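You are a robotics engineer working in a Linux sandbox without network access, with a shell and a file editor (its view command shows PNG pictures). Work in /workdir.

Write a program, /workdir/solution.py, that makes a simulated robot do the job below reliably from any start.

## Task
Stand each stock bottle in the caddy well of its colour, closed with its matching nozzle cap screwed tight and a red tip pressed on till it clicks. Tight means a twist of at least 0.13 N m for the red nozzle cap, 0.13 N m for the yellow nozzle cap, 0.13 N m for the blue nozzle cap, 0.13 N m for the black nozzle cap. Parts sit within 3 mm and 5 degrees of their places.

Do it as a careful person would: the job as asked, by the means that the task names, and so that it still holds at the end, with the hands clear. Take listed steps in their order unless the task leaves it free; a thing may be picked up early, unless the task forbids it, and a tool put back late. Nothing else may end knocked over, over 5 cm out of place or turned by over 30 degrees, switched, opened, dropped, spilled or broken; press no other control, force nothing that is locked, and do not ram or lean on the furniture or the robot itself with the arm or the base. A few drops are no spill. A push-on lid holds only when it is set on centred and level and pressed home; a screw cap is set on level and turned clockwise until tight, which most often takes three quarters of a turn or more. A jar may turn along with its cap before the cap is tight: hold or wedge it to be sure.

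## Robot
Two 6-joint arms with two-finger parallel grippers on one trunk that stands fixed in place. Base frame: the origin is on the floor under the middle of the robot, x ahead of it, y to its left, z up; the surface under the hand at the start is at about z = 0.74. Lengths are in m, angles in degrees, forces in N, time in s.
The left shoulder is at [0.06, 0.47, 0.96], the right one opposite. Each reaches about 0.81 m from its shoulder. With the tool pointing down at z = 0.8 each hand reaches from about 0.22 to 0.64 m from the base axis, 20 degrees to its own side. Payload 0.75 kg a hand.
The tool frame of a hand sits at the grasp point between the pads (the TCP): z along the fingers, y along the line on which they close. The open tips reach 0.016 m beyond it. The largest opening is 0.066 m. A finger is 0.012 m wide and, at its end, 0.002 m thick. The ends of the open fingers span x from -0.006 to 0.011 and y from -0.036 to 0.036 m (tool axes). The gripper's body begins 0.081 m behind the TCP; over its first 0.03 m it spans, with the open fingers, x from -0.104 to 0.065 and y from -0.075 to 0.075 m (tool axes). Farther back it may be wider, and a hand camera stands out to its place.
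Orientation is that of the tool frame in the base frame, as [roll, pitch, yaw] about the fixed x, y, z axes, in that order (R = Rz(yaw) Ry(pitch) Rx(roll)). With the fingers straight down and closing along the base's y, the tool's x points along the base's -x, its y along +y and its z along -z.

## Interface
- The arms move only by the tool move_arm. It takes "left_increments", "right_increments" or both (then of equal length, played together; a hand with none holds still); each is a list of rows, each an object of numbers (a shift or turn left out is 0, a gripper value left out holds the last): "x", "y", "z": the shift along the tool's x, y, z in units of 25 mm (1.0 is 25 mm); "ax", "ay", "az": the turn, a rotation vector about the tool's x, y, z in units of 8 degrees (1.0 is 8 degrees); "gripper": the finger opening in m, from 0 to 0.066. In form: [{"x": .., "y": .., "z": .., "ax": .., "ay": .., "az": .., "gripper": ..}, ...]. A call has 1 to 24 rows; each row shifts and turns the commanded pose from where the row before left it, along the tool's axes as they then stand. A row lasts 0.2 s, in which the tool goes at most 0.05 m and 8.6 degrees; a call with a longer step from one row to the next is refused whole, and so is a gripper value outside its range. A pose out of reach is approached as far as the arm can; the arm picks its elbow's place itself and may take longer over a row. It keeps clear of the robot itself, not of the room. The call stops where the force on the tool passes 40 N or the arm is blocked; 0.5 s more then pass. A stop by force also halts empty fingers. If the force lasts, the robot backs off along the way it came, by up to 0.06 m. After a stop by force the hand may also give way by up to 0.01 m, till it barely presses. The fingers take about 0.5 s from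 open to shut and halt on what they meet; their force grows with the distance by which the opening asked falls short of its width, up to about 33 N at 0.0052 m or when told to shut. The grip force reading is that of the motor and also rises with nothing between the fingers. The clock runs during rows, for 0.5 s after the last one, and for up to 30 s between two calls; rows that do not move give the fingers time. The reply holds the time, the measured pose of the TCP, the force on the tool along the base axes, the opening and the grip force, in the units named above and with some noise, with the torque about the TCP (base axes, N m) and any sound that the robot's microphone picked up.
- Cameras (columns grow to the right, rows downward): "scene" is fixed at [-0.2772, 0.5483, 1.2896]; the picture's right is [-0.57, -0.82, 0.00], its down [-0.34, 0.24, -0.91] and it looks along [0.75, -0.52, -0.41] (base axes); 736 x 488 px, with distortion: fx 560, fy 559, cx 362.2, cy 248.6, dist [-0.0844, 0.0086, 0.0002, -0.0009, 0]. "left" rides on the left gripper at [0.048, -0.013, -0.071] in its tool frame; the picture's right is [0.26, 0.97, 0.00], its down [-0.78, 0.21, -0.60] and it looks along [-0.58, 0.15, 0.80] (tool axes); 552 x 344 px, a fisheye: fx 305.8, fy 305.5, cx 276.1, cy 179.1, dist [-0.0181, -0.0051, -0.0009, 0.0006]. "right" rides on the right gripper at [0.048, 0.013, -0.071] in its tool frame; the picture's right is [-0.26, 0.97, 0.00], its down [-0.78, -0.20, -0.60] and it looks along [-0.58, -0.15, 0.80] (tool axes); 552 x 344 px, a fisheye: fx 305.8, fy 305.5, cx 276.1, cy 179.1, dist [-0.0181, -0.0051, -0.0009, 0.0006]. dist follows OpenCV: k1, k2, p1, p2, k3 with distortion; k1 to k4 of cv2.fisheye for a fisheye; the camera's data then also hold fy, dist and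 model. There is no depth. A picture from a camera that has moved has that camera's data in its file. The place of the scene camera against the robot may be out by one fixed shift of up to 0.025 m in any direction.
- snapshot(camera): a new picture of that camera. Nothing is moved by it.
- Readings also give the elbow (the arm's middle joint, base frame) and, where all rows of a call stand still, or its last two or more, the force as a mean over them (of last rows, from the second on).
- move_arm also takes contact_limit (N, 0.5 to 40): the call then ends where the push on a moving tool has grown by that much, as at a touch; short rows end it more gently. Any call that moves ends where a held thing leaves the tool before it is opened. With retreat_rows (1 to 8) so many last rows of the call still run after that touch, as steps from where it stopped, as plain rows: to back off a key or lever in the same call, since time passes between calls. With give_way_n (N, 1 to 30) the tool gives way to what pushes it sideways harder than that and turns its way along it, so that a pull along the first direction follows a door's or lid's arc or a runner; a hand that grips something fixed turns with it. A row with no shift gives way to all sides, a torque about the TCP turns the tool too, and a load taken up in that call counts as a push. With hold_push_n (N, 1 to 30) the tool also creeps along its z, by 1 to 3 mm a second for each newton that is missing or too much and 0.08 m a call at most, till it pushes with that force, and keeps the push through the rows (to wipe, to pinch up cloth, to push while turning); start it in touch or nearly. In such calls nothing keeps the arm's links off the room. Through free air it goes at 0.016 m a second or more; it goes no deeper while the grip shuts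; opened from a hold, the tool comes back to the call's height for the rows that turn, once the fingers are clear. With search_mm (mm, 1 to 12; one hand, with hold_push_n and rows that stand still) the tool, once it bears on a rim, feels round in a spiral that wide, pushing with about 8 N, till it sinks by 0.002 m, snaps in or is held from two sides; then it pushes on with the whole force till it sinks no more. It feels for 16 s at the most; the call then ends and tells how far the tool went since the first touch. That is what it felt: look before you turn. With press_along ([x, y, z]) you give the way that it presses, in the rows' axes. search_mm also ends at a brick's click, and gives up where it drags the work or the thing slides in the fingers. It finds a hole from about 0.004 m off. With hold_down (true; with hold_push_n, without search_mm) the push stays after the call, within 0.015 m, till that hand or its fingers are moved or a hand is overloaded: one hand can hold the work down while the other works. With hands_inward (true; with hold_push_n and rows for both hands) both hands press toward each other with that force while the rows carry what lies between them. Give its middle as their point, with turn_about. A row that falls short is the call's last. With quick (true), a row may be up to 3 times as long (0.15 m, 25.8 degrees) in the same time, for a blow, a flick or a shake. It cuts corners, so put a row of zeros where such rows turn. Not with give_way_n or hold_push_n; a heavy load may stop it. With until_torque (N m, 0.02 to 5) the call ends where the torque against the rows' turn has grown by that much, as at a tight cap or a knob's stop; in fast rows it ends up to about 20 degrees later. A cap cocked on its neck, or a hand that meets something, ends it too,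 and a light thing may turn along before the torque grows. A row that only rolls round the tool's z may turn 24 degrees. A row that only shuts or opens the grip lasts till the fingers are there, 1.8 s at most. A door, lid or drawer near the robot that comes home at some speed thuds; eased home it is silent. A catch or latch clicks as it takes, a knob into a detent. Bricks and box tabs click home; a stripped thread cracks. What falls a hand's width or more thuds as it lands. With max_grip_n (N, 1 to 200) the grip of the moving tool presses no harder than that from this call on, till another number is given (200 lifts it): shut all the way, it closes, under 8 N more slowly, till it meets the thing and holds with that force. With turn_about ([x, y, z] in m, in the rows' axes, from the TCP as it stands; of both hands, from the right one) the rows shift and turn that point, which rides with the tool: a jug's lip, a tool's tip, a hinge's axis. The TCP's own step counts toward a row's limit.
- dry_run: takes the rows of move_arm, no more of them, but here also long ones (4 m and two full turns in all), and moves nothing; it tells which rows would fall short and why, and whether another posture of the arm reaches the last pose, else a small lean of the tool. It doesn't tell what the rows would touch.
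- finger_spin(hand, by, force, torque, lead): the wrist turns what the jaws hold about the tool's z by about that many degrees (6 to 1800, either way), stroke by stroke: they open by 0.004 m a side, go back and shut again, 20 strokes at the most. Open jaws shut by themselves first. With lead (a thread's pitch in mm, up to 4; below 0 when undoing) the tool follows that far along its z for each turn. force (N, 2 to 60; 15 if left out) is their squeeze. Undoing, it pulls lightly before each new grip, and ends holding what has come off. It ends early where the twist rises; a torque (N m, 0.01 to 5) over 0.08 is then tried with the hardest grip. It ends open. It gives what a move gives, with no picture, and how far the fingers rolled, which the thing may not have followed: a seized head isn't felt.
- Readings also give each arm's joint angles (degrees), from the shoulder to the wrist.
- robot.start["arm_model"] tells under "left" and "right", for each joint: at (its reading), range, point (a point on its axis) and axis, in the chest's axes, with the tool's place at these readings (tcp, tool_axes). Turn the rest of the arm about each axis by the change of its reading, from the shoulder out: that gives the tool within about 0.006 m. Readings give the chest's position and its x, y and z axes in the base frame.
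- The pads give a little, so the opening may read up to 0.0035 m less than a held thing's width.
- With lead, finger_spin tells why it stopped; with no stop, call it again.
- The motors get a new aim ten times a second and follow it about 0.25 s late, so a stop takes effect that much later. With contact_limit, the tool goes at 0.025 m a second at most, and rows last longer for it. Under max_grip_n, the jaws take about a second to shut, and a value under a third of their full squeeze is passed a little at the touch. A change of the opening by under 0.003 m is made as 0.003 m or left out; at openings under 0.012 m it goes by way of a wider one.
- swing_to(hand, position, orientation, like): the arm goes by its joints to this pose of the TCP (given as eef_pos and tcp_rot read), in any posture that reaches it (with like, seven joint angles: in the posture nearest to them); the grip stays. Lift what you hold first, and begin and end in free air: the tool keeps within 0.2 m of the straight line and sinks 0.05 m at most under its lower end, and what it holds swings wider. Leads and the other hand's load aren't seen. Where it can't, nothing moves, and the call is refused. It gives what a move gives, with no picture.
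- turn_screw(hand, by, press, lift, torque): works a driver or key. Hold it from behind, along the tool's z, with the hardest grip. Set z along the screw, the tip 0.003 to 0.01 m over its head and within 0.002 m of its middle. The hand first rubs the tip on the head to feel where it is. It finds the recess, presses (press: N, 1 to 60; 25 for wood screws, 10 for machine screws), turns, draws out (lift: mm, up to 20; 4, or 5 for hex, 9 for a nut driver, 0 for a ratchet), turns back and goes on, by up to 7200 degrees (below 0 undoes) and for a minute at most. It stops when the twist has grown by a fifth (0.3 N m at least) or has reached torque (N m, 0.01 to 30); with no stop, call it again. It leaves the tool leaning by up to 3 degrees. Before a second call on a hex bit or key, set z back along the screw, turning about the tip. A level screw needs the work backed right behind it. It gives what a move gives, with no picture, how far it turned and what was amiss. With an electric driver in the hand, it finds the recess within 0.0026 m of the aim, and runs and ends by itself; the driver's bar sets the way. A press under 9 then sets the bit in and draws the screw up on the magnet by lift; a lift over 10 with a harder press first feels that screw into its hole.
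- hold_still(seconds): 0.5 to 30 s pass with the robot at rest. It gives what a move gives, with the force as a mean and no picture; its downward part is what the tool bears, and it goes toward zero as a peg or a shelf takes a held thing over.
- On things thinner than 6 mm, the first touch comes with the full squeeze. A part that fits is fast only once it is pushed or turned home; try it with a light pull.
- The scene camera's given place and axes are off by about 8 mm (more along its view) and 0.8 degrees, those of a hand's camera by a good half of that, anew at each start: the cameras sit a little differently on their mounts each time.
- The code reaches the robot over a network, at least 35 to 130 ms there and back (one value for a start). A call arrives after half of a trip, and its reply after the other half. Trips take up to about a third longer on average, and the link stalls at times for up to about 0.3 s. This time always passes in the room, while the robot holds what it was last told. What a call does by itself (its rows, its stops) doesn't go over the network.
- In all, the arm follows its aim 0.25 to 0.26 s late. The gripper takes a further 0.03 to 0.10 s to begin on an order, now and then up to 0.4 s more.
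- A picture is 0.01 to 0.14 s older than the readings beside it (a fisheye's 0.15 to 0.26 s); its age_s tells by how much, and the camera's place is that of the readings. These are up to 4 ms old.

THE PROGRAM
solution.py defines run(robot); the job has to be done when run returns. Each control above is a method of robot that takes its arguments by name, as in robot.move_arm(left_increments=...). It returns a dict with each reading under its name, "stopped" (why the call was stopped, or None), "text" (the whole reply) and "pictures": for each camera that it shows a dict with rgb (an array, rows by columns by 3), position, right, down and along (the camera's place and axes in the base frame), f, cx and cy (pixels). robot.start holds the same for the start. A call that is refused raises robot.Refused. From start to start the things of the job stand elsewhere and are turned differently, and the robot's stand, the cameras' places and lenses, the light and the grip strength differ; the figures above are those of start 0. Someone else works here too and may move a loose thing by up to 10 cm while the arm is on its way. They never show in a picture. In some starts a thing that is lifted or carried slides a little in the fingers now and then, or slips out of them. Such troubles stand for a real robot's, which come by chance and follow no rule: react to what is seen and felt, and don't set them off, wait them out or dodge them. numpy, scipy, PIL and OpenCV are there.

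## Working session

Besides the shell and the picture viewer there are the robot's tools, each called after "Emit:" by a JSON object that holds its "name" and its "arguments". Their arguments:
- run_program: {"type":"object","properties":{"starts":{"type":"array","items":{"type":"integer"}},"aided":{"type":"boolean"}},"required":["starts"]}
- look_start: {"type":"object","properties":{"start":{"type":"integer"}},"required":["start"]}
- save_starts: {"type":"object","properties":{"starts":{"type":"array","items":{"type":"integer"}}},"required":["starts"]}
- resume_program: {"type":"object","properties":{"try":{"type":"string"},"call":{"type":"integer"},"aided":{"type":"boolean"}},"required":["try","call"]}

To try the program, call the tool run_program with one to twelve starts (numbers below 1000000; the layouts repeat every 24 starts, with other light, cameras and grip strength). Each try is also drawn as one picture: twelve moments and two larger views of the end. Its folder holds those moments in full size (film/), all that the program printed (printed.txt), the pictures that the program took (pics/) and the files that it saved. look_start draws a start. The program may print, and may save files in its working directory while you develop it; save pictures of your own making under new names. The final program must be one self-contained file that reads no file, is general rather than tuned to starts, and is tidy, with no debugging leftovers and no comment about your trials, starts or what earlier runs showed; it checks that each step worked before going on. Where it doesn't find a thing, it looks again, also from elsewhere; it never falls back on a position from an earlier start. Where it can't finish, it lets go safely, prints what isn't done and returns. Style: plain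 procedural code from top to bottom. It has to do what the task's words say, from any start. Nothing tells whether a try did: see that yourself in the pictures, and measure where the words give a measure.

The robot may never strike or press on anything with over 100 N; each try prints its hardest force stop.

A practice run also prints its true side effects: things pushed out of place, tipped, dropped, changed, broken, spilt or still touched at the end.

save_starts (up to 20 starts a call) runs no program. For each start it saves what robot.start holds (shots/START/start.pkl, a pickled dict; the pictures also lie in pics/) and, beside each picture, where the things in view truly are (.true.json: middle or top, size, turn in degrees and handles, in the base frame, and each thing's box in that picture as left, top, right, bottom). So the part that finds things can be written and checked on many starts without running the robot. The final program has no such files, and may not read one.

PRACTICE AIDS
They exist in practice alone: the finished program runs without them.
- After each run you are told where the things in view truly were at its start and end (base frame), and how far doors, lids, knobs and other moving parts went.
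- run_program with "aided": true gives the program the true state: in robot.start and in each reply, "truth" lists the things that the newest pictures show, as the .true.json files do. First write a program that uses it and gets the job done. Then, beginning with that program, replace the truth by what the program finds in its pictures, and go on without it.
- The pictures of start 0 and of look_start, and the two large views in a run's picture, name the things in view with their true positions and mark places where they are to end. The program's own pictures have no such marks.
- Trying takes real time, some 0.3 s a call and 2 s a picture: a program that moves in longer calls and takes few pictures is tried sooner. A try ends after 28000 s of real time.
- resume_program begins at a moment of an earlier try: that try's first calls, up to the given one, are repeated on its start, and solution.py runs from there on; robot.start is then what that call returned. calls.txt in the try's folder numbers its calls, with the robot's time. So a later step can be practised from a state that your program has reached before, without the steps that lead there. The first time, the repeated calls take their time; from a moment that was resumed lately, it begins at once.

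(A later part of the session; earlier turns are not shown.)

```bash
cd /workdir; cat src/a_base.py src/b_motion.py
```

```text
import itertools

import cv2
import numpy as np
from scipy import ndimage
from scipy.spatial.transform import Rotation

DEG = np.pi / 180
EX, EY, EZ = np.eye(3)
HANDS = ("left", "right")
COLOURS = ("red", "yellow", "blue", "black")

# The arms: shoulder, upper arm, forearm, wrist to TCP.
SHOULDER = {"left": np.array([0.06, 0.47, 0.96]), "right": np.array([0.06, -0.47, 0.96])}
UPPER_ARM = np.array([0.05955, 0.0, 0.3])
FOREARM = 0.3
HAND_LENGTH = 0.1997
JOINT_LOW = np.array([-120, -100, 22, -170, -101, -170]) * DEG
JOINT_HIGH = np.array([120, 69, 160, 170, 122, 170]) * DEG
COMPLIANCE = np.array([1.33, 0.216, 0.252, 5.5, 1.55, 5.5]) * DEG
DROOP = np.array([0.0, 0.163, 0.165, 1.4, 0.65, 1.4]) * DEG
STICTION = np.array([0.2, 0.09, 0.15, 0.05, 0.06, 0.22]) * DEG
STICTION_PER_SAG = np.array([0.0, 0.52, 0.33, 0.3, 0.15, 0.0])
OPEN = 0.066
# How far off the six joint readings, the shoulder's place and the shift and turn of the camera's mount may be.
ERROR_SPREAD = np.r_[np.array([0.8, 0.5, 0.5, 2.5, 1.5, 2.5]) * DEG, [0.002] * 3, 0.003, 0.003, 0.005, [0.4 * DEG] * 3]

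# Cross sections of a finger: along the tool's x, outward from the gap, along the tool's z.
FINGER_END = np.array([[8.3, 0, 15.7], [8.3, 1.65, 15.7], [-1.6, 1.65, 15.7], [-1.6, 0, 15.7]]) / 1000
FINGER_ROOT = np.array([[22, 5.5, -40], [19.2, 26.7, -40], [-12.5, 26.7, -40], [-21.5, 5.5, -40]]) / 1000
FINGER_HEEL = np.array([[33, 6, -52], [31, 42, -52], [-26, 42, -80], [-30, 6, -70], [30, 42, -68]]) / 1000

TABLE_Z = 0.74
BOARD_HALF = np.array([0.32, 0.1])
BOARD_Z = 0.749
CADDY_HALF = np.array([0.152, 0.044])
CADDY_HEIGHT = 0.048
WELL_RADIUS = 0.0265
WELL_DEPTH = 0.04
WELLS = np.array([[k * 0.075, 0.008, 0.0] for k in (-1.5, -0.5, 0.5, 1.5)])
MARK_OFFSET = np.array([0.0, -0.04, 0.0])

# The parts are solids of revolution: height and radius along the outline, and the height of the coloured part.
PROFILE = {"bottle": np.array([[0, 0], [0, 22], [3.5, 25.2], [118, 25.3], [140, 25.3], [145.5, 21.5], [149, 15.4], [162, 15], [162, 0]]) / 1000,
           "cap": np.array([[0, 0], [0, 18.2], [1, 19.1], [13, 19.1], [15, 16.6], [15, 6.3], [20, 6], [20, 3.8], [33.5, 2], [33.5, 0]]) / 1000,
           "tip": np.array([[0, 0], [0, 7], [1, 7], [2.5, 6.1], [16.5, 5.7], [19, 4.2], [20, 2.5], [20, 0]]) / 1000}
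RADIUS = {"bottle": 0.0254, "cap": 0.0188, "tip": 0.0062}
BODY = {"bottle": 0.118, "cap": 0.015, "tip": 0.02}
# Heights on a bottle: of its cap when set on and when tight, and of the tip over the cap's lower edge.
CAP_SET, CAP_TIGHT, TIP_HOME = 0.1565, 0.152, 0.02
PITCH = 0.0037


# ---------------------------------------------------------------- geometry

def unit(v):
    v = np.asarray(v, float)
    return v / (np.linalg.norm(v, axis=-1, keepdims=True) + 1e-12)


def norm(v):
    return np.linalg.norm(v, axis=-1)


def wrap(a):
    return (a + np.pi) % (2 * np.pi) - np.pi


def turn(vector):
    return Rotation.from_rotvec(vector).as_matrix()


def turn_vector(R):
    return Rotation.from_matrix(R).as_rotvec()


def about(axis, angle):
    """Rotation matrices about axis 0, 1 or 2, for one angle or an array of them."""
    angle = np.asarray(angle, float)
    i, j = (axis + 1) % 3, (axis + 2) % 3
    R = np.zeros(angle.shape + (3, 3))
    R[..., axis, axis] = 1
    R[..., i, i] = R[..., j, j] = np.cos(angle)
    R[..., j, i] = np.sin(angle)
    R[..., i, j] = -R[..., j, i]
    return R


def turn_onto(a, b):
    """The least rotation that takes direction a to direction b."""
    axis = np.cross(a, b)
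    if norm(axis) < 1e-9:
        axis = np.cross(a, EX if abs(a[0]) < 0.9 else EY) * 1e-9
    return turn(unit(axis * 1e6) * np.arctan2(norm(axis), np.dot(a, b)))


def angle_between(a, b):
    return np.arccos(np.clip(np.sum(unit(a) * unit(b), -1), -1, 1))


def tool_axes(heading, lean, spin):
    """Tool pointing down, then leant towards the heading and spun about itself (degrees)."""
    return about(2, np.multiply(heading, DEG)) @ about(1, np.pi - np.multiply(lean, DEG)) @ about(2, np.multiply(spin, DEG))


# ---------------------------------------------------------------- kinematics

def chain(base, q):
    """Elbow, wrist, TCP, tool axes and the six joint axes for joint angles q (any leading shape)."""
    q = np.asarray(q, float)
    waist = about(2, q[..., 0])
    upper = waist @ about(1, q[..., 1])
    fore = upper @ about(1, q[..., 2])
    rolled = fore @ about(2, q[..., 3])
    R = rolled @ about(1, q[..., 4]) @ about(2, q[..., 5])
    elbow = base + upper @ UPPER_ARM
    wrist = elbow + fore[..., 2] * FOREARM
    axes = np.stack([waist[..., 2], waist[..., 1], waist[..., 1], fore[..., 2], rolled[..., 1], R[..., 2]], -2)
    return elbow, wrist, wrist + R[..., 2] * HAND_LENGTH, R, axes


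def forward(base, q):
    return chain(base, q)[2:4]


def inverse(base, p, R, near=None):
    """Joint angles for a tool pose, NaN out of reach; the wrist posture nearest to near, else the plain one."""
    w = p - R[..., 2] * HAND_LENGTH - base
    length, offset = norm(UPPER_ARM), np.arctan2(UPPER_ARM[0], UPPER_ARM[2])
    c = (norm(w) ** 2 - length ** 2 - FOREARM ** 2) / (2 * length * FOREARM)
    bend = np.arccos(np.where(np.abs(c) < 1, c, np.nan))
    rise = np.arctan2(norm(w[..., :2]), w[..., 2]) - np.arctan2(FOREARM * np.sin(bend), length + FOREARM * np.cos(bend))
    waist = np.arctan2(w[..., 1], w[..., 0])
    M = np.swapaxes(about(2, waist) @ about(1, rise + bend), -1, -2) @ R
    roll = np.arctan2(M[..., 1, 2], M[..., 0, 2])
    pitch = np.arccos(np.clip(M[..., 2, 2], -1, 1))
    total = np.arctan2(M[..., 1, 0] - M[..., 0, 1], M[..., 0, 0] + M[..., 1, 1])
    a = np.stack([waist, rise - offset, bend + offset, roll, pitch, wrap(total - roll)], -1)
    b = np.stack([waist, rise - offset, bend + offset, wrap(roll + np.pi), -pitch, wrap(total - roll + np.pi)], -1)
    if near is None:
        first = np.abs(a[..., 3]) <= np.pi / 2
    else:
        first = np.abs(a - near).sum(-1) <= np.abs(b - near).sum(-1)
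    return np.where(first[..., None], a, b)


def joint_twists(base, q, origin):
    """How the point origin moves and turns with each joint: a 6 by 6 matrix, a column a joint."""
    elbow, wrist, _, _, axes = chain(base, q)
    points = np.array([base, base, elbow, wrist, wrist, wrist])
    return np.hstack([np.cross(axes, origin - points), axes]).T


def sag(q):
    """By how much each joint gives under the arm's own weight."""
    elbow, wrist, tcp, R, axes = chain(np.zeros(3), q)
    masses = [(1, 0.79, 0.68 * elbow), (2, 0.32, elbow + 0.35 * (wrist - elbow)),
              (3, 0.53, elbow + 0.87 * (wrist - elbow)), (5, 0.6, tcp + R @ [-0.008, 0, -0.11])]
    points = [np.zeros(3), np.zeros(3), elbow, wrist, wrist, wrist]
    return DROOP * [sum(axes[j] @ np.cross(at - points[j], -9.81 * kg * EZ) for last, kg, at in masses if j <= last)
                         for j in range(6)]


def stiction(q):
    """By how much each joint trails its aim before it moves."""
    return STICTION + STICTION_PER_SAG * np.abs(sag(q))


def joint_signs(hand):
    return np.array([-1, 1, 1, -1, 1, -1] if hand == "left" else [1] * 6)


def read_pose(reply, hand):
    return np.array(reply[hand + "_eef_pos"], float), Rotation.from_euler("xyz", reply[hand + "_tcp_rot"], degrees=True).as_matrix()


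def read_joints(reply, hand):
    """The joint angles that belong to the pose as read, which has more digits than the angles have."""
    coarse = np.array(reply[hand + "_joint angles"])[[0, 1, 3, 4, 5, 6]] * joint_signs(hand) * DEG
    p, R = read_pose(reply, hand)
    q = coarse.copy()
    for _ in range(2):
        at, axes = forward(SHOULDER[hand], q)
        J = joint_twists(SHOULDER[hand], q, at) * np.array([5, 5, 5, 1, 1, 1])[:, None]
        miss = np.r_[(p - at) * 5, turn_vector(R @ axes.T)]
        q += np.linalg.solve(J.T @ J + 0.02 * np.eye(6), J.T @ miss + 0.02 * (coarse - q))
    return q


def other_hand(hand):
    return HANDS[1 - HANDS.index(hand)]


# ---------------------------------------------------------------- moving

DEAD_ZONE = np.array([0.03, 0.03, 0.04, 0.12, 0.1, 0.3]) * DEG
FINGER_BALLS = np.array([[-0.6, 0.8, 14.7, 1], [7.3, 0.8, 14.7, 1], [-0.8, 2.8, 8, 2.4], [7.5, 2.8, 8, 2.4], [-2.5, 5, 0, 3.8], [9, 5, 0, 3.8],
                         [-4, 7.5, -10, 5.5], [10.5, 7.5, -10, 5.5], [-6, 11, -22, 8], [12.5, 11, -22, 8],
                         [-8, 16, -38, 12], [15, 16, -38, 12], [-10, 22, -60, 18], [15, 22, -60, 18]]) / 1000
job = {}
world = {}
things = []
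arms = {hand: dict(base=SHOULDER[hand], offsets=np.zeros(6), mount=np.zeros(6), balance=np.float32([0.95, 1, 1.08]),
                   slack=np.zeros(6), pressing=None, held=None, grip=None, lifted=False) for hand in HANDS}


def require(condition, complaint):
    if not condition:
        raise RuntimeError(complaint)


def name(thing):
    return thing["colour"] + " " + thing["kind"]


def family(thing):
    """A part and the parts that are fixed on it."""
    return [thing] + [part for rider, _ in thing["riders"] for part in family(rider)]


def other_things(*left_out):
    return [thing for thing in things if all(thing["number"] != entry["number"] for entry in left_out)]


def put(thing, p, axis):
    """Notes where a part is, and with it the parts that are fixed on it."""
    thing["p"], thing["axis"] = p, axis
    for rider, height in thing["riders"]:
        put(rider, p + height * axis, axis)


def lose(thing, complaint):
    """Forgets where a part is, and breaks off the step."""
    things[:] = other_things(*family(thing))
    raise RuntimeError(f"the {name(thing)} {complaint}")


def take_in(reply):
    """Keeps the readings of a reply, moves held parts along with their hands, and notices when one has left them."""
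    job["reply"] = reply
    job["heard"] = job.get("heard", "") + str(reply.get("heard", ""))
    for hand, arm in arms.items():
        arm["read"], arm["width"] = read_joints(reply, hand), reply[hand + "_opening"]
    for hand, arm in arms.items():
        thing, (p, R) = arm["held"], tool_pose(hand)
        if thing and arm["width"] < 1.2 * RADIUS[thing["kind"]] - 0.003:
            arm.update(held=None, lifted=False, pressing=None)
            lose(thing, "has slipped out of the fingers")
        if thing:
            put(thing, p + R @ arm["grip"][0], R @ arm["grip"][1])
    return reply


def wait(seconds):
    return take_in(job["robot"].hold_still(seconds=seconds))


def joints(hand):
    return arms[hand]["read"] + arms[hand]["offsets"]


def tool_pose(hand):
    return forward(arms[hand]["base"], joints(hand))


def rows_through(poses):
    """The rows that lead from pose to pose; a step too long for one row is split."""
    rows = []
    for (p, R), (to, axes) in zip(poses, poses[1:]):
        spin = turn_vector(R.T @ axes)
        count = int(max(norm(to - p) / 0.048, norm(spin) / (8.4 * DEG))) + 1
        for k in range(count):
            shift = (to - p) @ R @ turn(spin * k / count)
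            rows.append(dict(zip(("x", "y", "z", "ax", "ay", "az"), (np.r_[shift / 0.025, spin / (8 * DEG)] / count).tolist())))
    return rows


def send(hand, rows, **options):
    """Plays rows in calls of allowed length; ends at the first call that is stopped."""
    for first in range(0, len(rows), 24):
        reply = take_in(job["robot"].move_arm(**{hand + "_increments": rows[first:first + 24]}, **options))
        if reply["stopped"]:
            break
    return reply


def follow(hand, path, lead=1.0, touching=False, **options):
    """Runs through joint angles, a row each, aiming ahead by what the joints lose to weight and, by the share lead, to stiction.

    In free air the way starts from the readings; after a call that ends touching, from where that call aimed.
    """
    arm, start = arms[hand], joints(hand)
    require(np.isfinite(path).all(), f"the {hand} arm does not reach far enough")
    last, slack = start if arm["pressing"] is None else arm["pressing"], arm["slack"]
    aims = [last - arm["offsets"] - sag(last) + slack]
    for q in path:
        moving = np.abs(q - last) > DEAD_ZONE
        slack = np.where(moving, arm["slack"] + lead * (np.sign(q - last) * stiction(q) - arm["slack"]), slack)
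        last = np.where(moving, q, last)
        aims.append(last - arm["offsets"] - sag(last) + slack)
    reply = send(hand, rows_through(list(zip(*forward(SHOULDER[hand], aims)))), **options)
    if reply["stopped"]:
        arm.update(pressing=None, slack=np.zeros(6))
    elif touching:
        arm.update(pressing=last, slack=slack)
    else:
        moved, limit = joints(hand) - start, stiction(last)
        sliding = (moved * slack > 0) & (np.abs(moved) > np.maximum(0.1 * DEG, 0.3 * np.abs(last - start)))
        slack = np.where(sliding, np.sign(slack) * limit, np.clip(slack + last - joints(hand), -0.9 * limit, 0.9 * limit))
        arm.update(pressing=None, slack=slack)
    return reply


def press(hand, steps, **options):
    """Runs through tool poses, each with a force that the soft joints are to exert there."""
    base, path, q = arms[hand]["base"], [], joints(hand)
    for p, R, force in steps:
        q = inverse(base, p, R, q)
        path.append(q + COMPLIANCE * (force @ joint_twists(base, q, p)[:3]))
    return follow(hand, path, touching=True, **options)


def paced(hand, path, speed):
    """A dense joint path thinned to one point a row, gentle at both ends; speed 1 is near a row's limit."""
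    require(np.isfinite(path).all(), f"the {hand} arm does not reach far enough")
    path = np.vstack([joints(hand), path])
    p, R = forward(arms[hand]["base"], path)
    spin = np.arccos(np.clip((np.einsum("nij,nij->n", R[1:], R[:-1]) - 1) / 2, -1, 1))
    steps = np.max([norm(np.diff(p, axis=0)) / 0.035, spin / (7 * DEG), np.abs(np.diff(path, axis=0)).max(1) / (12 * DEG)], 0)
    way = np.r_[0, np.cumsum(steps + 1e-9)]
    count = int(np.ceil(way[-1] / speed))
    shares = np.ones(count) if count < 3 else np.r_[0.4, np.ones(count), 0.6, 0.25]
    marks = np.cumsum(shares) / shares.sum() * way[-1]
    return np.stack([np.interp(marks, way, path[:, j]) for j in range(6)], 1)


def straight_path(hand, start, p, R, count=12):
    """Joint angles along the straight line from the joint angles start to a tool pose."""
    base = arms[hand]["base"]
    p0, R0 = forward(base, start)
    spin, path = turn_vector(R @ R0.T), [start]
    for share in np.arange(1, count + 1) / count:
        path.append(inverse(base, p0 + share * (p - p0), turn(share * spin) @ R0, path[-1]))
    return np.array(path[1:])


def glide(hand, p, R, speed=0.5, **options):
    return follow(hand, paced(hand, straight_path(hand, joints(hand), p, R), speed), **options)


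def settle(hand, p, R, within=0.0008):
    """Corrects the tool's pose until the readings agree with it, asking a little less with each try.

    Where the hand is blocked, it takes back the push that the vain tries have built up.
    """
    vain = []
    for allowed in within + 0.0002 * np.arange(8):
        at, axes = tool_pose(hand)
        if norm(at - p) < allowed and norm(turn_vector(axes @ R.T)) < allowed * 15:
            return
        q = inverse(arms[hand]["base"], p, R, joints(hand))
        follow(hand, np.vstack([paced(hand, [q], 0.5), q]), lead=0.9)
        blocked = norm(at - p) > 0.002 and norm(tool_pose(hand)[0] - at) < 0.3 * norm(at - p)
        vain = vain + [q - joints(hand)] if blocked else []
        if len(vain) == 3:
            arms[hand]["pressing"] = joints(hand) + sum(vain)
            follow(hand, [joints(hand)] * 2, lead=0)
            return


def ease(hand):
    """Takes the push off what the hand presses on, without lifting it."""
    if arms[hand]["pressing"] is not None:
        follow(hand, [joints(hand)] * 2, lead=0, touching=True)


def set_fingers(hand, width, **options):
    return send(hand, [{"gripper": float(width)}], **options)


def hand_balls(width):
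    """Balls that fill the hand, in the tool's frame: rows of centre and radius."""
    balls = [[0.049, y, -0.074, 0.017] for y in (-0.013, 0.013)] + [[0.04, 0, -0.092, 0.018]]
    balls += [[x, y, -0.092, 0.016] for x in (-0.016, 0.02) for y in (-0.06, -0.03, 0, 0.03, 0.06)]
    balls += [[-0.085, y, -0.12, 0.027] for y in (-0.008, 0.008)] + [[-0.05, 0, -0.125, 0.028]]
    balls += [[0, 0, -0.122, 0.034], [0, 0, -0.16, 0.034], [0, 0, -0.2, 0.036]]
    for side in (1, -1):
        for x, out, z, radius in FINGER_BALLS:
            balls.append([x, side * (width / 2 + out), z, radius])
    return np.array(balls)


def arm_balls(hand, q, width):
    """Centres and radii of balls that fill hand, forearm and upper arm."""
    base = arms[hand]["base"]
    elbow, wrist, p, R, _ = chain(base, q)
    balls = hand_balls(width)
    limbs = [wrist + share * (elbow - wrist) for share in np.linspace(0.15, 1, 7)] + [base + share * (elbow - base) for share in (0.2, 0.4, 0.6, 0.8)]
    centres = np.concatenate([p[..., None, :] + balls[:, :3] @ np.swapaxes(R, -1, -2), np.stack(limbs, -2)], -2)
    return centres, np.r_[balls[:, 3], [0.036] * 6, [0.05] * 5]
```

```bash
cd /workdir; cat src/f_plan.py
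```

```text
# ---------------------------------------------------------------- keeping clear

# The parts as cylinders: from, to, radius.
CYLINDERS = {"bottle": ((0, 0.143, 0.0254), (0.143, 0.162, 0.016)), "cap": ((0, 0.015, 0.019), (0.015, 0.034, 0.0038)), "tip": ((0, 0.02, 0.0065),)}
# Heights and radii of balls that cover a carried part.
LOAD_BALLS = {"bottle": [(z, 0.028) for z in (0.014, 0.04, 0.07, 0.1, 0.128)] + [(0.152, 0.019)], "cap": [(0.01, 0.021), (0.029, 0.006)], "tip": [(0.01, 0.012)]}
OVER_BOTTLES = 0.95
BACK_OFF = 0.045
LIFT = 0.045
PARKING = {"left": (0.24, 0.42, 1.08), "right": (0.24, -0.42, 1.08)}


def stack_heights(thing, height=0.0):
    return [(thing["kind"], height)] + [entry for rider, rise in thing["riders"] for entry in stack_heights(rider, height + rise)]


def box_gap(centres, pose, low, high):
    local = (centres - pose[0]) @ pose[1]
    beyond = np.maximum(low - local, local - high)
    return norm(np.maximum(beyond, 0)) + np.minimum(beyond.max(-1), 0)


def part_gap(centres, kind, p, axis):
    height = np.einsum("...i,...i", centres - p, axis)
    off = np.sqrt(np.maximum(np.einsum("...i,...i", centres - p, centres - p) - height ** 2, 0))
    beyond = [(np.maximum(low - height, height - high), off - radius) for low, high, radius in CYLINDERS[kind]]
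    return np.min([np.hypot(np.maximum(a, 0), np.maximum(b, 0)) + np.minimum(np.maximum(a, b), 0) for a, b in beyond], 0)


def gaps(centres, radii, left_out=(), arm=None, floor=True):
    """The room between sets of balls and each obstacle; the first is the zone where the leaflet may stand."""
    board = world.get("board", (np.array([0.4, 0, BOARD_Z]), np.eye(3)))
    easel = board[0] + [0.125, 0.025, -0.009], about(1, 20 * DEG)
    found = [box_gap(centres, easel, [0, -0.29, -0.1], [0.2, 0.29, 0.29]),
             box_gap(centres, (np.zeros(3), np.eye(3)), [-1, -0.62, 0], [0.18, 0.62, 0.835])]
    if floor:
        found.append(centres[..., 2] - TABLE_Z)
    if floor and "board" in world:
        found.append(box_gap(centres, board, [*-BOARD_HALF, -0.1], [*BOARD_HALF, 0.001]))
    if "board" in world:
        found.append(box_gap(centres, world["caddy"], [*-CADDY_HALF, -0.1], [*CADDY_HALF, 0]))
    if sum(thing["kind"] == "bottle" for thing in things) + len(job.get("gone", ())) < len(COLOURS):
        found.append(box_gap(centres, (np.zeros(3), np.eye(3)), [0.25, -1, 0], [1, 1, OVER_BOTTLES]))
    found += [part_gap(centres, thing["kind"], thing["p"], thing["axis"]) for thing in other_things(*left_out)]
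    if arm:
        theirs, sizes = arm_balls(arm, joints(arm), arms[arm]["width"])
        squares = np.sum(centres ** 2, -1)[..., None] - 2 * centres @ theirs.T + np.sum(theirs ** 2, -1)
        found.append((np.sqrt(np.abs(squares)) - sizes).min(-1) - 0.004)
    return np.stack([(gap - radii).min(-1) for gap in found], -1)


def arm_gaps(hand, q, width, left_out=(), both=True, loaded=False):
    centres, radii = arm_balls(hand, q, width)
    radii = 1.15 * radii + 0.001
    if loaded:
        p, R = forward(arms[hand]["base"], q)
        heights, sizes = np.array([(rise + z, size) for kind, rise in stack_heights(arms[hand]["held"]) for z, size in LOAD_BALLS[kind]]).T
        load = arms[hand]["grip"][0] + heights[:, None] * arms[hand]["grip"][1]
        centres, radii = np.concatenate([centres, p[..., None, :] + load @ np.swapaxes(R, -1, -2)], -2), np.r_[radii, sizes]
    return gaps(centres, radii, left_out, other_hand(hand) if both else None)


def posture_cost(q):
    """Grows near the ends of the joints' ranges and the stretched wrist; infinite beyond them."""
    spare = np.minimum(q - JOINT_LOW, JOINT_HIGH - q)
    cost = np.exp(-np.abs(spare) / (8 * DEG)).sum(-1) + 3 * np.exp(-np.abs(q[..., 4]) / (10 * DEG)) + 0.3 * q[..., 3] ** 2
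    return np.where((spare > 0).all(-1) & (np.abs(q[..., 4]) > 6 * DEG), cost, np.inf)


def crowding_cost(room):
    """Grows as the room shrinks; a graze, which the balls' own margin mostly covers, is a last resort."""
    least = room[..., 1:].min(-1)
    cost = np.exp(-np.maximum(room[..., 1:], 0) / 0.006).sum(-1) + np.maximum(0.02 - room[..., 0], 0) * 40
    return np.where(least > -0.003, cost + (least < 0) * (10 - 5000 * least), np.inf)


def raised(hand, q, height):
    """The joint path straight up by that height, or as far as the arm gets."""
    p, R = forward(arms[hand]["base"], q)
    path = straight_path(hand, q, p + height * EZ, R, int(height / 0.01) + 1)
    return np.vstack([q, path[np.cumprod(((path > JOINT_LOW) & (path < JOINT_HIGH)).all(1)) > 0]])


def keeps_clear(hand, way, marks, margin):
    """The way as a dense joint path if it keeps the margin, less near ends that have less room; else None."""
    arm = arms[hand]
    left_out = family(arm["held"]) if arm["held"] else ()
    for spacing in (0.12, 0.02):
        dense = np.linspace(0, marks[-1], int(marks[-1] / spacing) + 4)
        path = np.stack([np.interp(dense, marks, way[:, j]) for j in range(6)], 1)
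        room = arm_gaps(hand, path, arm["width"], left_out, loaded=bool(left_out))
        ends = room[[0, -1]] - 0.2 * np.abs(room[[0, -1]]) - 0.001
        away = np.maximum(np.stack([dense, dense[::-1]]) - 0.05, 0)[..., None] * 0.1
        if (room <= np.minimum(margin, (ends[:, None] + away).min(0))).any():
            return None
    return path


def find_way(hand, start, goal):
    """A joint path to goal that keeps clear of everything: direct, over raised ends or by way of chance postures."""
    chance, heights = np.random.default_rng(0), (0, 0.06, 0.12, 0.2)
    lifts = [(raised(hand, start, up), raised(hand, goal, down)[::-1]) for up in heights for down in heights]
    for margin, tries in ((0.02, 0), (0.02, 120), (0.008, 400)):
        ways = [np.vstack(pair) for pair in lifts]
        for out, back in (lifts[k] for k in chance.integers(len(lifts), size=tries)):
            via = (out[-1] + back[0]) / 2 + chance.normal([0, -0.2, 0, 0, 0, 0], [0.25, 0.25, 0.25, 0.3, 0.4, 0.6])
            ways.append(np.vstack([out, np.clip(via, JOINT_LOW, JOINT_HIGH), back]))
        marks = [np.r_[0, np.cumsum(np.abs(np.diff(way, axis=0)) @ [0.5, 0.5, 0.35, 0.15, 0.2, 0.06] + 1e-9)] for way in ways]
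        for way, mark in sorted(zip(ways, marks), key=lambda entry: entry[1][-1]):
            path = keeps_clear(hand, way, mark, margin)
            if path is not None:
                return path
    return None


def parking(hand):
    return inverse(arms[hand]["base"], np.array(PARKING[hand]), tool_axes(0, 0, 0))


def travel(hand, goal):
    """Moves to the joint angles goal; where there is no way from here, by way of a place high up."""
    base = arms[hand]["base"]
    for _ in range(4):
        path = find_way(hand, joints(hand), goal)
        for via in (inverse(base, np.array(PARKING[hand]) * [1.6, 0.5, 1], tool_axes(0, 0, 0)), parking(hand)):
            if path is None:
                legs = find_way(hand, joints(hand), via), find_way(hand, via, goal)
                path = None if any(leg is None for leg in legs) else np.vstack(legs)
        require(path is not None, f"the {hand} arm finds no free way")
        stopped = follow(hand, paced(hand, path, 0.7 if arms[hand]["held"] else 1.0))["stopped"]
        if stopped:
            wait(1)
        require(not stopped, f"the {hand} arm was stopped: {stopped}")
        if norm(tool_pose(hand)[0] - forward(base, goal)[0]) < 0.015 and abs(joints(hand)[3] - goal[3]) < 30 * DEG:
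            return
    raise RuntimeError(f"the {hand} arm does not get where it is sent")


def park(hand):
    if not arms[hand]["held"] and np.abs(joints(hand) - parking(hand)).max() > 3 * DEG:
        travel(hand, parking(hand))


# ---------------------------------------------------------------- choosing grasps and views

def grasps(kind):
    """Rows of: height on the part, angle of its axis to the hand's, skew of the fingers, depth between them, opening, cost."""
    if kind == "bottle":
        return np.array([(height, angle, 0, depth, width, abs(abs(angle) - 40) / 100 + (width < 0.06) * 1.5)
                         for height in (0.07, 0.09, 0.11, 0.13) for depth, width in ((0.006, 0.065), (0.011, 0.057))
                         for angle in (0, 20, -20, 40, -40, 55, -55, 70, -70, 85, -85, 105, -105, 125, -125)])
    if kind == "cap":
        return np.array([(0.008, angle, 0, depth, width, abs(angle) / 15 + (width < 0.05) + 300 * (depth - 0.01))
                         for depth in (0.01, 0.0125) for width in (0.054, 0.045)
                         for angle in (0, 10, -10, 20, -20, 40, -40, 65, -65, 90, -90, 110, -110)])
    return np.array([(0.011 if -110 < angle < 90 else 0.014, angle, 0, depth, width,
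                      abs(abs(angle) - 62) / 25 + (angle > 0) * 0.7 + 2 * (abs(angle) > 90) + (width < 0.02) + 600 * (depth - 0.012))
                     for depth in (0.012, 0.013, 0.014, 0.015) for width in (0.022, 0.018)
                     for angle in (0, 25, -25, 50, -50, 58, -58, 66, -66, 75, -75, 85, -85, 100, -100, 115, -115, 130, -130)])


def tight_grasps():
    """Further grasps for a tip that is hemmed in: off its middle and askew."""
    return np.array([(height, side * angle, skew, depth, 0.019, 10 + abs(skew) / 6 + 600 * (depth - 0.012))
                     for height in (0.007, 0.011, 0.0155) for skew in (0, -12, 12) for depth in (0.013, 0.0145)
                     for side in (1, -1) for angle in range(42, 139, 6)])


def grip_of(rows):
    """A part's lower end and axis in the tool's frame, for rows of grasps."""
    axis = about(2, rows[:, 2] * DEG) @ about(1, -rows[:, 1] * DEG) @ -EZ
    return np.array([0.0034, 0.0003, 0]) + rows[:, 3:4] * EZ - rows[:, 0:1] * axis, axis


def poses_round(p, axis, grip, count):
    """The tool poses all round an axis that bring the grip's point and axis to p and axis."""
    frame = about(2, np.arctan2(axis[1], axis[0])) @ about(1, np.arccos(np.clip(axis[2], -1, 1)))
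    R = frame @ about(2, np.arange(count) * 2 * np.pi / count) @ (np.diag([1, -1, -1]) @ turn_onto(grip[1], -EZ))
    return p - R @ grip[0], R


def rate(hand, p, R, width, shut, left_out, rise):
    """The cost of tool poses at a part, with the fingers open and shut, on the way up by rise and on the way back along the fingers."""
    base, both = arms[hand]["base"], arms[other_hand(hand)]["held"] is not None
    q = inverse(base, p, R)
    up, back = inverse(base, p + rise, R, q), inverse(base, p - BACK_OFF * R[..., 2], R, q)
    cost = np.mean([posture_cost(stage) for stage in (q, up, back)], 0) + 0.1 * np.abs(np.nan_to_num(q[..., 5]))
    for stage, widths, share in ((q, width, 0.7), (q, shut, 0.4), (up, shut, 0.5), (back, width, 0.5)):
        for opening in np.unique(widths):
            left = np.isfinite(cost) & (widths == opening)
            if left.any():
                cost[left] += share * crowding_cost(arm_gaps(hand, stage[left], opening, left_out, both))
    return cost


def rate_grips(hand, thing, grips, widths, p, axis, rise, left_out, count=36):
    """For each grip the cost and the tool pose of the best way to have the part at p and axis."""
    at, R = map(np.array, zip(*[poses_round(p, axis, grip, count) for grip in grips]))
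    cost = rate(hand, at, R, np.reshape(widths, (-1, 1)), 2 * RADIUS[thing["kind"]], left_out, rise)
    cost += np.abs(R[..., 2, 1]) * (8 if thing["kind"] == "tip" else 1.5)
    best = np.arange(len(cost)), cost.argmin(1)
    return cost[best], at[best], R[best]


def rolling_aside(thing):
    """The lying bottles that lie so close to a lying bottle that a finger has to part them."""
    lying = [other for other in things if other["kind"] == thing["kind"] == "bottle" and max(other["axis"][2], thing["axis"][2]) < 0.2]
    return [other for other in lying if part_gap(middle(thing), "bottle", other["p"], other["axis"]) < RADIUS["bottle"] + 0.012]


def plan_grasp(thing, hands, goal=None, rows=None, count=36):
    """The cheapest hand and grasp to take a part and bring it to a goal (place, axis, way in); its cost is infinite if there is none."""
    rows = grasps(thing["kind"]) if rows is None else rows
    body, (p, axis) = hand_balls(OPEN)[:-2 * len(FINGER_BALLS)], grip_of(rows)
    room = np.min([part_gap(body[:, None, :3], kind, p + rise * axis, axis) - body[:, 3:] for kind, rise in stack_heights(thing)], (0, 1))
    rows = rows[room > 0.006]
    own_cost = rows[:, 5] + min(thing["troubles"], 3) * np.random.default_rng(thing["troubles"]).uniform(-0.5, 0.5, len(rows))
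    if thing["kind"] == "bottle":
        upright = thing["axis"][2] > 0.9 and (goal is None or goal[1][2] > 0.9)
        own_cost += 8 * (0.13 - rows[:, 0]) if upright else 40 * np.abs(rows[:, 0] - 0.075)
    plans, hemmed_in = [], True
    for hand in hands:
        cost, at, R = rate_grips(hand, thing, zip(*grip_of(rows)), rows[:, 4], thing["p"], thing["axis"], LIFT * EZ,
                                 family(thing) + rolling_aside(thing), count)
        cost, usable = cost + own_cost, np.isfinite(cost)
        hemmed_in &= not usable.any()
        if goal is not None and usable.any():
            cost[usable] += rate_grips(hand, thing, zip(*grip_of(rows[usable])), rows[usable, 4], *goal, family(thing))[0]
        best = cost.argmin()
        plans.append(dict(cost=cost[best], hand=hand, depth=rows[best, 3], opening=rows[best, 4], p=at[best], R=R[best]))
    if hemmed_in and thing["kind"] == "tip" and count == 36:
        return plan_grasp(thing, hands, goal, tight_grasps(), 108)
    return min(plans, key=lambda plan: plan["cost"])


def plan_view(hand, point, left_out, distances, wanted):
    """Joint angles from which the hand's camera has a free view of a point, from near one of the wanted directions."""
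    side = 1 if hand == "left" else -1
    grip = np.array([0.049, -0.013 * side, -0.071]), unit([0.39, -0.1 * side, -0.914])
    ways = np.vstack([np.cos(rise) * ring_directions(18) + np.sin(rise) * EZ for rise in np.array([20, 35, 50, 70]) * DEG])
    sight = gaps(point + ways[:, None] * np.linspace(0.05, max(distances), 12)[:, None], 0.008, left_out, other_hand(hand), False)[:, 1:]
    best, free = (np.inf, None), ways[sight.min(1) > 0]
    for rank, distance in enumerate(distances if len(free) else ()):
        q = inverse(arms[hand]["base"], *map(np.array, zip(*[poses_round(point + distance * way, way, grip, 12) for way in free])))
        cost = posture_cost(q) + 0.2 * np.abs(q - joints(hand)).sum(-1) + 0.5 * rank
        cost += 4 * norm(free[:, None] - unit(wanted)).min(1)[:, None]
        q, cost = q[np.isfinite(cost)], cost[np.isfinite(cost)]
        if len(q):
            cost += crowding_cost(arm_gaps(hand, q, OPEN) - 0.017)
            cost += 2 * (arm_gaps(hand, 0.85 * q + 0.15 * joints(hand), OPEN).min(-1) < 0.02)
            best = min(best, (cost.min(), q[cost.argmin()]), key=lambda entry: entry[0])
    return best[1]
```

```bash
cd /workdir; cat src/g_look.py
```

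```text
# ---------------------------------------------------------------- looking round

# Places and tool angles from which the left hand looks over the table; the right hand takes their mirror images.
SURVEY = ((0.22, 0.16, 1.01, -10, 20, 10), (0.49, 0.43, 1.04, -20, 50, -170), (0.51, 0.04, 1.01, -20, 40, -120),
          (0.56, 0.34, 1.1, -80, 50, 130), (0.28, 0.0, 1.03, -80, 0, -100), (0.39, 0.43, 1.02, -100, 50, -130),
          (0.46, 0.38, 1.03, -40, -10, 70), (0.32, 0.0, 1.01, 0, 60, -120))
parts = [dict(kind=kind, colour="red" if kind == "tip" else colour, number=4 * i + k, riders=[], done=False, turned=0, troubles=0)
         for i, kind in enumerate(PROFILE) for k, colour in enumerate(COLOURS)]


def known(part):
    return len(other_things(part)) < len(things)


def loose_parts(*kinds):
    """The parts of these kinds that are not fixed on another part."""
    riding = [rider["number"] for part in parts for rider, _ in part["riders"]]
    return [part for part in parts if part["kind"] in kinds and part["number"] not in riding]


def look(hand):
    return prepare(take_shot(hand))


def survey(poses, shift=0.0):
    shots = []
    for hand, side in zip(HANDS, (1, -1)):
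        park(other_hand(hand))
        set_fingers(hand, OPEN)
        for x, y, z, heading, lean, spin in poses:
            q = inverse(arms[hand]["base"], np.array([x - shift, side * (y - shift), z]), tool_axes(side * heading, lean, side * spin))
            if arm_gaps(hand, q, OPEN).min() > 0.01:
                travel(hand, q)
                shots.append(take_shot(hand))
    park("right")
    return shots


def fit_caddy(shots, spread, reaches):
    """The caddy's pose moved to where its edges are in the shots, and the share of the edges that agree then."""
    before, total, clears = world["caddy"], np.zeros(6), [shot["clear"].copy() for shot in shots]
    for shot, clear in zip(shots, clears):
        for thing in things:
            if thing["kind"] == "bottle":
                blot(clear, shot, hull_points(thing), 3)
    for reach in reaches:
        origin = world["caddy"][0]
        J, miss, weight = map(np.concatenate, zip(*[caddy_misses(shot, reach, origin, clear) for shot, clear in zip(shots, clears)]))
        change = robust_step(J, miss, weight, np.array(spread), -total, reach)
        total += change
        world["caddy"] = shifted(world["caddy"], change, origin)
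    pose, world["caddy"] = world["caddy"], before
    return pose, np.sum((weight > 0.3) & (np.abs(miss - J @ change) < 1.5)) / (np.sum(weight >= 0) + 5)


def find_caddy(shots):
    """Fits the caddy where it was or, failing that, where one of the shots shows it; the bottles in it go along."""
    spread, reaches, fits = [0.01, 0.01, 0.002, 0.05, 0.05, 0.1], (14, 10, 6, 4, 3, 2), []
    for start in itertools.chain([world["caddy"]], (sight_caddy(shot)[1] for shot in shots)):
        if start is not None and not any(share > 0.6 for _, share in fits):
            world["caddy"] = start
            fits.append(fit_caddy(shots, spread, reaches))
    world["caddy"] = max(fits, key=lambda entry: entry[1])[0]
    for bottle in loose_parts("bottle"):
        if bottle["done"]:
            put(bottle, *well_floor(bottle["colour"]))


def absent(part, shots):
    """Whether the shots clearly show that a part is not in its place."""
    seen = fit(part, views_of(part, shots), [0.002] * 3 + [0.01] * 3, slack=0.004)
    return seen["shown"] > 40 and seen["match"] < 0.4


def check_done(shots):
    """Takes back what the shots do not bear out: a bottle in its well, the tip on it."""
    for bottle in loose_parts("bottle"):
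        if bottle["done"] and absent(bottle, shots):
            bottle["done"] = False
        elif bottle["done"] and absent(family(bottle)[2], shots):
            things[:] = other_things(family(bottle)[2])
            bottle["done"], family(bottle)[1]["riders"] = False, []


def note_found(part, found):
    put(part, found["p"], found["axis"])
    if not known(part):
        things.extend(family(part))


def take_stock(shots):
    """Checks the known parts against the shots and searches them for the others.

    The first round is lenient, since parts that are not yet known may hide each other; the second goes strip by strip.
    """
    for least, strips in ((0.5, 1), (0.6, 4)):
        centres = [(0.48, ((k + 0.5) / strips - 0.5) * 1.12) for k in range(strips)]
        for part in loose_parts(*PROFILE):
            if known(part) and not part["done"]:
                seen = best_fit(part, shots, 0.004)
                if plausible(seen, least):
                    note_found(part, seen)
                else:
                    things[:] = other_things(*family(part))
        for part in loose_parts(*PROFILE):
            found = None if known(part) else search(part, shots, centres, (0.3, 0.56 / strips), least)
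            if found:
                note_found(part, found)


def seek(part):
    """Looks for a missing part from close by, spot after spot, beginning where it was last. Tells whether it is found."""
    spots = np.array([[x, y, BOARD_Z] for x in (0.33, 0.48, 0.63) for y in np.arange(-3, 4) * 0.15])
    last = part.get("p", np.array([0.45, {"bottle": 0.3, "cap": -0.3, "tip": 0}[part["kind"]], BOARD_Z]))
    shots = []
    for spot in spots[np.argsort(norm(spots - last))]:
        hand = min(HANDS, key=lambda side: norm(spot - SHOULDER[side]) + bool(arms[side]["held"]))
        park(other_hand(hand))
        set_fingers(hand, OPEN)
        across = unit(np.cross(spot - SHOULDER[hand], EZ))
        for wanted in ([EZ], [0.8 * EZ + across, 0.8 * EZ - across]):
            q = plan_view(hand, spot, (), (0.28, 0.34), wanted)
            if q is not None and find_way(hand, joints(hand), q) is not None:
                travel(hand, q)
                shots.append(look(hand))
        found = search(part, shots, [spot], (0.14, 0.14)) if len(shots) > 1 else None
        if found:
            note_found(part, found)
            return True
    return False


def confirm(thing, shots):
    """Fits a part that rests where it is believed to be; one that is hidden is left as it is."""
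    seen = refit(thing, shots)
    if thing["kind"] == "tip" and abs(thing["axis"][2]) < 0.7:
        other = refit(turned_round(seen), shots)
        seen = other if other["evidence"] > seen["evidence"] + 8 else seen
    if seen["shown"] > 15 and seen["match"] < 0.45:
        lose(thing, "is not where it was")
    if seen["shown"] > 15:
        seen = rested(seen)
        put(thing, seen["p"], seen["axis"])


def grip_spread(thing):
    """How far a part may shift and turn in the fingers, along the tool's axes."""
    play = 0.001 + 0.1 * RADIUS[thing["kind"]]
    return [play, 0.0015, play, 0.015, 0.1, 0.015]


def note_grip(hand, seen):
    p, R = tool_pose(hand)
    arms[hand]["grip"] = (seen["p"] - p) @ R, seen["axis"] @ R
    put(arms[hand]["held"], seen["p"], seen["axis"])


def check_grip(hand, shots):
    """Measures how the held part sits in the fingers, trying also how it may have slid or swung in them."""
    thing, (p, R) = arms[hand]["held"], tool_pose(hand)
    step, pivot = 0.5 * RADIUS[thing["kind"]], p + R @ [0.0034, 0, 0.01]
    best = fit(thing, views_of(thing, shots), grip_spread(thing), R, slack=0.006)
    if best["shown"] > 15 and best["match"] < 0.7:
        lead = best["evidence"] + 6
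        for angle, along, across in itertools.product(range(-60, 61, 15), range(-2, 3), range(-1, 2)):
            at, axis = shifted((thing["p"], thing["axis"]), np.r_[0, 0, 0, angle * DEG * R[:, 1]], pivot)
            guess = dict(thing, p=at + step * (along * axis + 0.8 * across * np.cross(axis, R[:, 1])), axis=axis)
            seen = fit(guess, views_of(guess, shots), grip_spread(thing), R, slack=0.6 * step)
            merit = seen["evidence"] - abs(angle) / 10 - abs(along) - abs(across)
            if merit > lead and seen["match"] > 0.55:
                best, lead = seen, merit
    if best["shown"] > 15 and best["match"] > 0.4:
        note_grip(hand, best)


def fit_pair(hand, pair, poses, shots, change):
    """Fits the held part and the part that it goes on at once; a shot by the other hand shifts as a whole.

    change is the first guess of how both have moved from poses and how that shot is shifted. Gives the evidence, the poses and the shots.
    """
    spread = np.r_[grip_spread(pair[0]), 0.006, 0.006, 0.002, [0.004] * 3, [0.003] * 3]
    axes, total, fitted = np.eye(15), 0, poses
    axes[:6, :6] = np.kron(np.eye(2), tool_pose(hand)[1])
    for slack in (0.004, 0.003, 0.003, 0.002, 0.001, 0, 0, 0):
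        total = total + change
        fitted = [shifted(pose, move, pose[0] + pose[1] * BODY[part["kind"]] / 2) for part, pose, move in zip(pair, fitted, (axes @ change)[:12].reshape(2, 6))]
        blocks, moved = [], [dict(shot, at=shot["at"] + total[12:] * (shot["hand"] != hand)) for shot in shots]
        for part, pose in zip(pair, fitted):
            put(part, *pose)
        for shot in moved:
            shot["clear"] = clear_view(shot)
            for k, part in enumerate(pair):
                reach = reach_for(part, shot, slack)
                own, miss, weight, _, contrast = thing_misses(part, shot, view_of(part, shot), reach)
                J = np.zeros((len(own), 15))
                J[:, 6 * k:6 * k + 6], J[:, 12:] = own, -own[:, :3] * (shot["hand"] != hand)
                blocks.append((J @ axes, miss, weight, contrast))
        J, miss, weight, contrast = map(np.concatenate, zip(*blocks))
        change = robust_step(J, miss, weight, np.hypot(spread, 0.7 * total), -total, reach)
    met = np.clip(weight / 0.5, 0, 1) * np.exp(-0.5 * (miss / 1.3) ** 2)
    return np.sum((met + contrast - 0.6)[weight >= 0]) - 2 * np.sum(np.log1p(0.5 * (total / spread) ** 2)), fitted, moved


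def line_up(hand, base, shots):
    """Measures the held part against the part that it goes on. Tells whether that one is seen in its place."""
    pair = arms[hand]["held"], base
    poses, ray = [(part["p"], part["axis"]) for part in pair], unit(middle(pair[0]) - shots[0]["at"])
    guesses = [np.r_[step * ray @ tool_pose(hand)[1], np.zeros(12)] for step in (0, 0.004, -0.004, -0.008, -0.012, -0.016)]
    guesses += [np.r_[np.zeros(6), shift, np.zeros(6)] for shift in 0.008 * ring_directions(6)]
    if len(shots) > 1:
        guesses += [np.r_[np.zeros(12), shift] for shift in 0.0045 * ring_directions(6) @ shots[1]["axes"].T]
    _, poses, shots = max((fit_pair(hand, pair, poses, shots, guess) for guess in guesses), key=lambda entry: entry[0])
    for part, pose in zip(pair, poses):
        put(part, *pose)
    note_grip(hand, pair[0])
    return fit(base, views_of(base, shots), [1e-5] * 6, slack=0)["match"] > 0.45


def line_up_with_well(hand, shots):
    """Fits the caddy and then the held bottle; a shot by the other hand is shifted to agree on the caddy."""
    pose, share = fit_caddy(shots, [0.004, 0.004, 0.001, 0.005, 0.005, 0.02], (10, 7, 5, 3, 2))
    require(share > 0.6, "the caddy is not where it was")
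    world["caddy"] = pose
    for shot in shots[1:]:
        shot["at"] = shot["at"] + pose[0] - fit_caddy([shot], [0.001] * 3 + [1e-5] * 3, (4, 3, 2))[0][0]
    check_grip(hand, shots)


def uncovering_shot(hand, shot):
    """The shot, or a new one from a little aside if the held cap hides the bottle under it."""
    held, (p, R) = arms[hand]["held"], tool_pose(hand)
    if held["kind"] != "cap" or angle_between(shot["at"] - middle(held), EZ) > 24 * DEG:
        return shot
    for step in (0.035, 0.025, -0.035):
        at = p + step * unit(shot["axes"][:, 1] * [1, 1, 0])
        q = inverse(arms[hand]["base"], at, R, joints(hand))
        if np.isfinite(posture_cost(q)) and arm_gaps(hand, q, arms[hand]["width"], [held]).min() > 0.004:
            glide(hand, at, R)
            return look(hand)
    return shot


def side_shots(hand, point, left_out):
    """A shot of a point by the other hand, across the view of this hand's camera, if there is such a view.

    A finger would hide a tip from the side, so that is seen from higher up and from beyond the fingers' ends.
    """
    helper, (p, R) = other_hand(hand), tool_pose(hand)
    ray = unit((point - p - R @ [0.048, 0, -0.071]) * [1, 1, 0])
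    slant = 0.75 * ray + 0.8 * EZ if arms[hand]["held"]["kind"] == "tip" else 0.35 * EZ
    q = plan_view(helper, point, left_out, (0.17, 0.22, 0.28, 0.35), [slant + side * np.cross(ray, EZ) for side in (1, -1)])
    if q is None or find_way(helper, joints(helper), q) is None:
        return []
    set_fingers(helper, OPEN)
    travel(helper, q)
    shot = look(helper)
    park(helper)
    return [shot]
```

```bash
cd /workdir; cat src/h_handle.py
```

```text
# ---------------------------------------------------------------- picking up and setting down

EASY = 9.0


def grasp(thing, hands, goal=None, rows=None):
    """Shuts the fingers of the best hand on a part, after a look from close by. Gives the hand."""
    job["handled"] = thing
    for _ in range(3):
        plan = plan_grasp(thing, hands, goal, rows)
        require(np.isfinite(plan["cost"]), f"there is no way to take the {name(thing)}")
        hand, p, R = plan["hand"], plan["p"], plan["R"]
        park(other_hand(hand))
        set_fingers(hand, plan["opening"])
        travel(hand, inverse(arms[hand]["base"], p - BACK_OFF * R[:, 2], R))
        before = dict(thing)
        confirm(thing, [look(hand)])
        if norm(middle(thing) - middle(before)) < 0.005 and angle_between(thing["axis"], before["axis"]) < 10 * DEG:
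            break
    change = turn_onto(before["axis"], thing["axis"])
    p, R = thing["p"] + change @ (p - before["p"]), change @ R
    short = p - (0.016 + RADIUS[thing["kind"]] - plan["depth"]) * R[:, 2]
    glide(hand, short, R)
    settle(hand, short, R, 0.0014)
    require(not glide(hand, p, R, 0.2)["stopped"], f"the fingers meet something at the {name(thing)}")
    settle(hand, p, R, 0.0008 + 0.02 * RADIUS[thing["kind"]])
    shut_on(hand, thing, plan["opening"])
    return hand


def shut_on(hand, thing, opening):
    arm, radius = arms[hand], RADIUS[thing["kind"]]
    set_fingers(hand, 0)
    if abs(arm["width"] + 0.0009 - 2 * radius) > 0.0012 + 0.07 * radius:
        let_go(hand, opening)
        raise RuntimeError(f"the fingers have missed the {name(thing)}")
    p, R = tool_pose(hand)
    grip = (thing["p"] - p) @ R * [1, 0, 1] + 0.0003 * EY, unit(thing["axis"] @ R * [1, 0, 1])
    arm.update(held=thing, grip=grip, opening=opening, lifted=False)
    put(thing, p + R @ grip[0], R @ grip[1])


def let_go(hand, opening=None):
    """Opens the fingers and draws them back."""
    arms[hand].update(held=None, lifted=False)
    ease(hand)
    p, R = tool_pose(hand)
    set_fingers(hand, opening or arms[hand]["opening"])
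    back = inverse(arms[hand]["base"], p + 0.002 * EZ - np.linspace(0, BACK_OFF, 10)[:, None] * R[:, 2], R, joints(hand))
    back = back[np.isfinite(back).all(1)]
    if len(back):
        follow(hand, paced(hand, back, 0.3))


def pick_up(thing, hands, goal):
    hand = grasp(thing, hands, goal)
    p, R = tool_pose(hand)
    arms[hand].update(lifted=True, tries=0)
    glide(hand, p + LIFT * EZ, R, 0.3)
    return hand


def plan_carry(hand, p, axis, rise):
    """The cost of bringing the held part to a place, if need be a little short of it, and the joint angles at the way in."""
    arm = arms[hand]
    for spare in (0.0, 0.1, 0.25):
        cost, at, R = rate_grips(hand, arm["held"], [arm["grip"]], arm["opening"], p + spare * rise, axis, (1 - spare) * rise, family(arm["held"]))
        if np.isfinite(cost[0]):
            break
    return cost[0] + 30 * spare, inverse(arm["base"], at[0] + (1 - spare) * rise, R[0])


def carry_over(hand, p, axis, rise):
    """Brings the held part to the beginning of its way in and measures its seat in the fingers there. Gives the shot."""
    thing = arms[hand]["held"]
    for _ in range(3):
        cost, q = plan_carry(hand, p, axis, rise)
        require(np.isfinite(cost), f"there is no way to put the {name(thing)} in its place")
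        travel(hand, q)
        shot = look(hand)
        check_grip(hand, [shot])
        if norm(thing["p"] - p - rise) < 0.012 and angle_between(thing["axis"], axis) < 10 * DEG:
            break
    return shot


def pose_for(hand, p, axis):
    """The tool pose next to the present one that has the held part at p and axis."""
    grip, R = arms[hand]["grip"], tool_pose(hand)[1]
    R = turn_onto(R @ grip[1], axis) @ R
    return p - R @ grip[0], R


def come_near(hand, p, R, way):
    """Comes to rest exactly at the distance way before a pose, moving along it last."""
    glide(hand, p + way + 0.005 * unit(way), R, 0.4)
    glide(hand, p + way, R, 0.2)
    settle(hand, p + way, R)


def bear_down(hand, p, R, axis, depths, forces):
    """Goes down along an axis through these heights over the pose, then presses there with these forces. Gives the height reached."""
    press(hand, [(p + depth * axis, R, 0 * axis) for depth in depths] + [(p, R, -force * axis) for force in forces])
    return (tool_pose(hand)[0] - p) @ axis


def set_down(hand, p, axis):
    thing = arms[hand]["held"]
    carry_over(hand, p, axis, 0.03 * EZ)
    at, R = pose_for(hand, p, axis)
    come_near(hand, at, R, 0.005 * EZ)
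    bear_down(hand, at, R, EZ, (0.003, 0.001), (1, 2.5, 2.5) if thing["kind"] == "bottle" else (0, 0.5))
    let_go(hand)
    put(thing, p, axis)


def free_spots(thing, radius):
    """Level places with that much room round them and none of the parts but this one; the roomiest in the middle first, or on its side if it needs much."""
    spots = table_grid(0.015, 0).reshape(-1, 3)
    spots[:, 2] = ground(spots)
    spots = spots[(np.abs(beyond_edge("board", BOARD_HALF, spots)) > radius + 0.004) & (spots[:, 0] > world["board"][0][0] - 0.18 + radius)]
    room = gaps(spots[:, None] + 0.02 * EZ, radius, family(thing), floor=False).min(1)
    handy = [0.34, -0.06, TABLE_Z] if radius < 0.05 else [0.42, np.sign(thing["p"][1]) * 0.35, TABLE_Z]
    cost = 3 * norm(spots - handy) - 8 * np.minimum(room, 0.06)
    return spots[room > 0.012][np.argsort(cost[room > 0.012])]


def resting_poses(thing, tilts=None):
    """Places and axes in which a part could be left, the handiest first; a tip lies and the others stand, unless tilts are given."""
    kind, poses = thing["kind"], []
    tilts = np.array(tilts or [93 * (kind == "tip")]) * DEG
    axes = np.vstack([np.sin(tilt) * ring_directions(8 if np.sin(tilt) > 0.1 else 1) + np.cos(tilt) * EZ for tilt in tilts])
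    spots = free_spots(thing, RADIUS[kind] + 0.001 + 0.4 * length(thing) * np.sin(tilts).max())
    while len(spots) and len(poses) < 32:
        poses += [(spots[0] + resting_height(kind, axis) * EZ - axis * BODY[kind] / 2, axis) for axis in axes]
        spots = spots[norm(spots - spots[0]) > 0.05]
    return poses


def lay_aside(hand):
    """Puts a part that is in the air down at a free place, if need be in a way that it will topple from."""
    thing = arms[hand]["held"]
    for tilts in (None, (0, 45, 90, 135, 180)):
        poses = resting_poses(thing, tilts)
        costs = [plan_carry(hand, p, axis, 0.03 * EZ)[0] + 0.05 * rank for rank, (p, axis) in enumerate(poses)]
        if min(costs, default=np.inf) < 3 * EASY:
            break
    require(np.isfinite(costs).any(), f"there is no place to put the {name(thing)} down")
    set_down(hand, *poses[np.argmin(costs)])


def lay_handier(thing, hands, goal, limit):
    """Moves a part to where it can be taken for its goal at a cost under the limit. Tells whether there is such a place."""
    best = limit, None
    for p, axis in resting_poses(thing, [90] if thing["kind"] == "bottle" and thing["axis"][2] < 0.7 else None):
        cost = plan_grasp(dict(thing, p=p, axis=axis), hands, goal)["cost"]
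        if cost < best[0]:
            best = min(best, (max(cost, plan_grasp(thing, HANDS, (p, axis, 0.03 * EZ))["cost"]), (p, axis)), key=lambda entry: entry[0])
        if best[0] < EASY:
            break
    if best[1]:
        set_down(pick_up(thing, HANDS, (*best[1], 0.03 * EZ)), *best[1])
    return best[1] is not None


def make_ready(thing, hands, goal):
    """Lays a part anew if it is hard to take for its goal as it lies."""
    cost = plan_grasp(thing, hands, goal)["cost"]
    if cost > 1.5 * EASY:
        lay_handier(thing, hands, goal, cost - 3)
```

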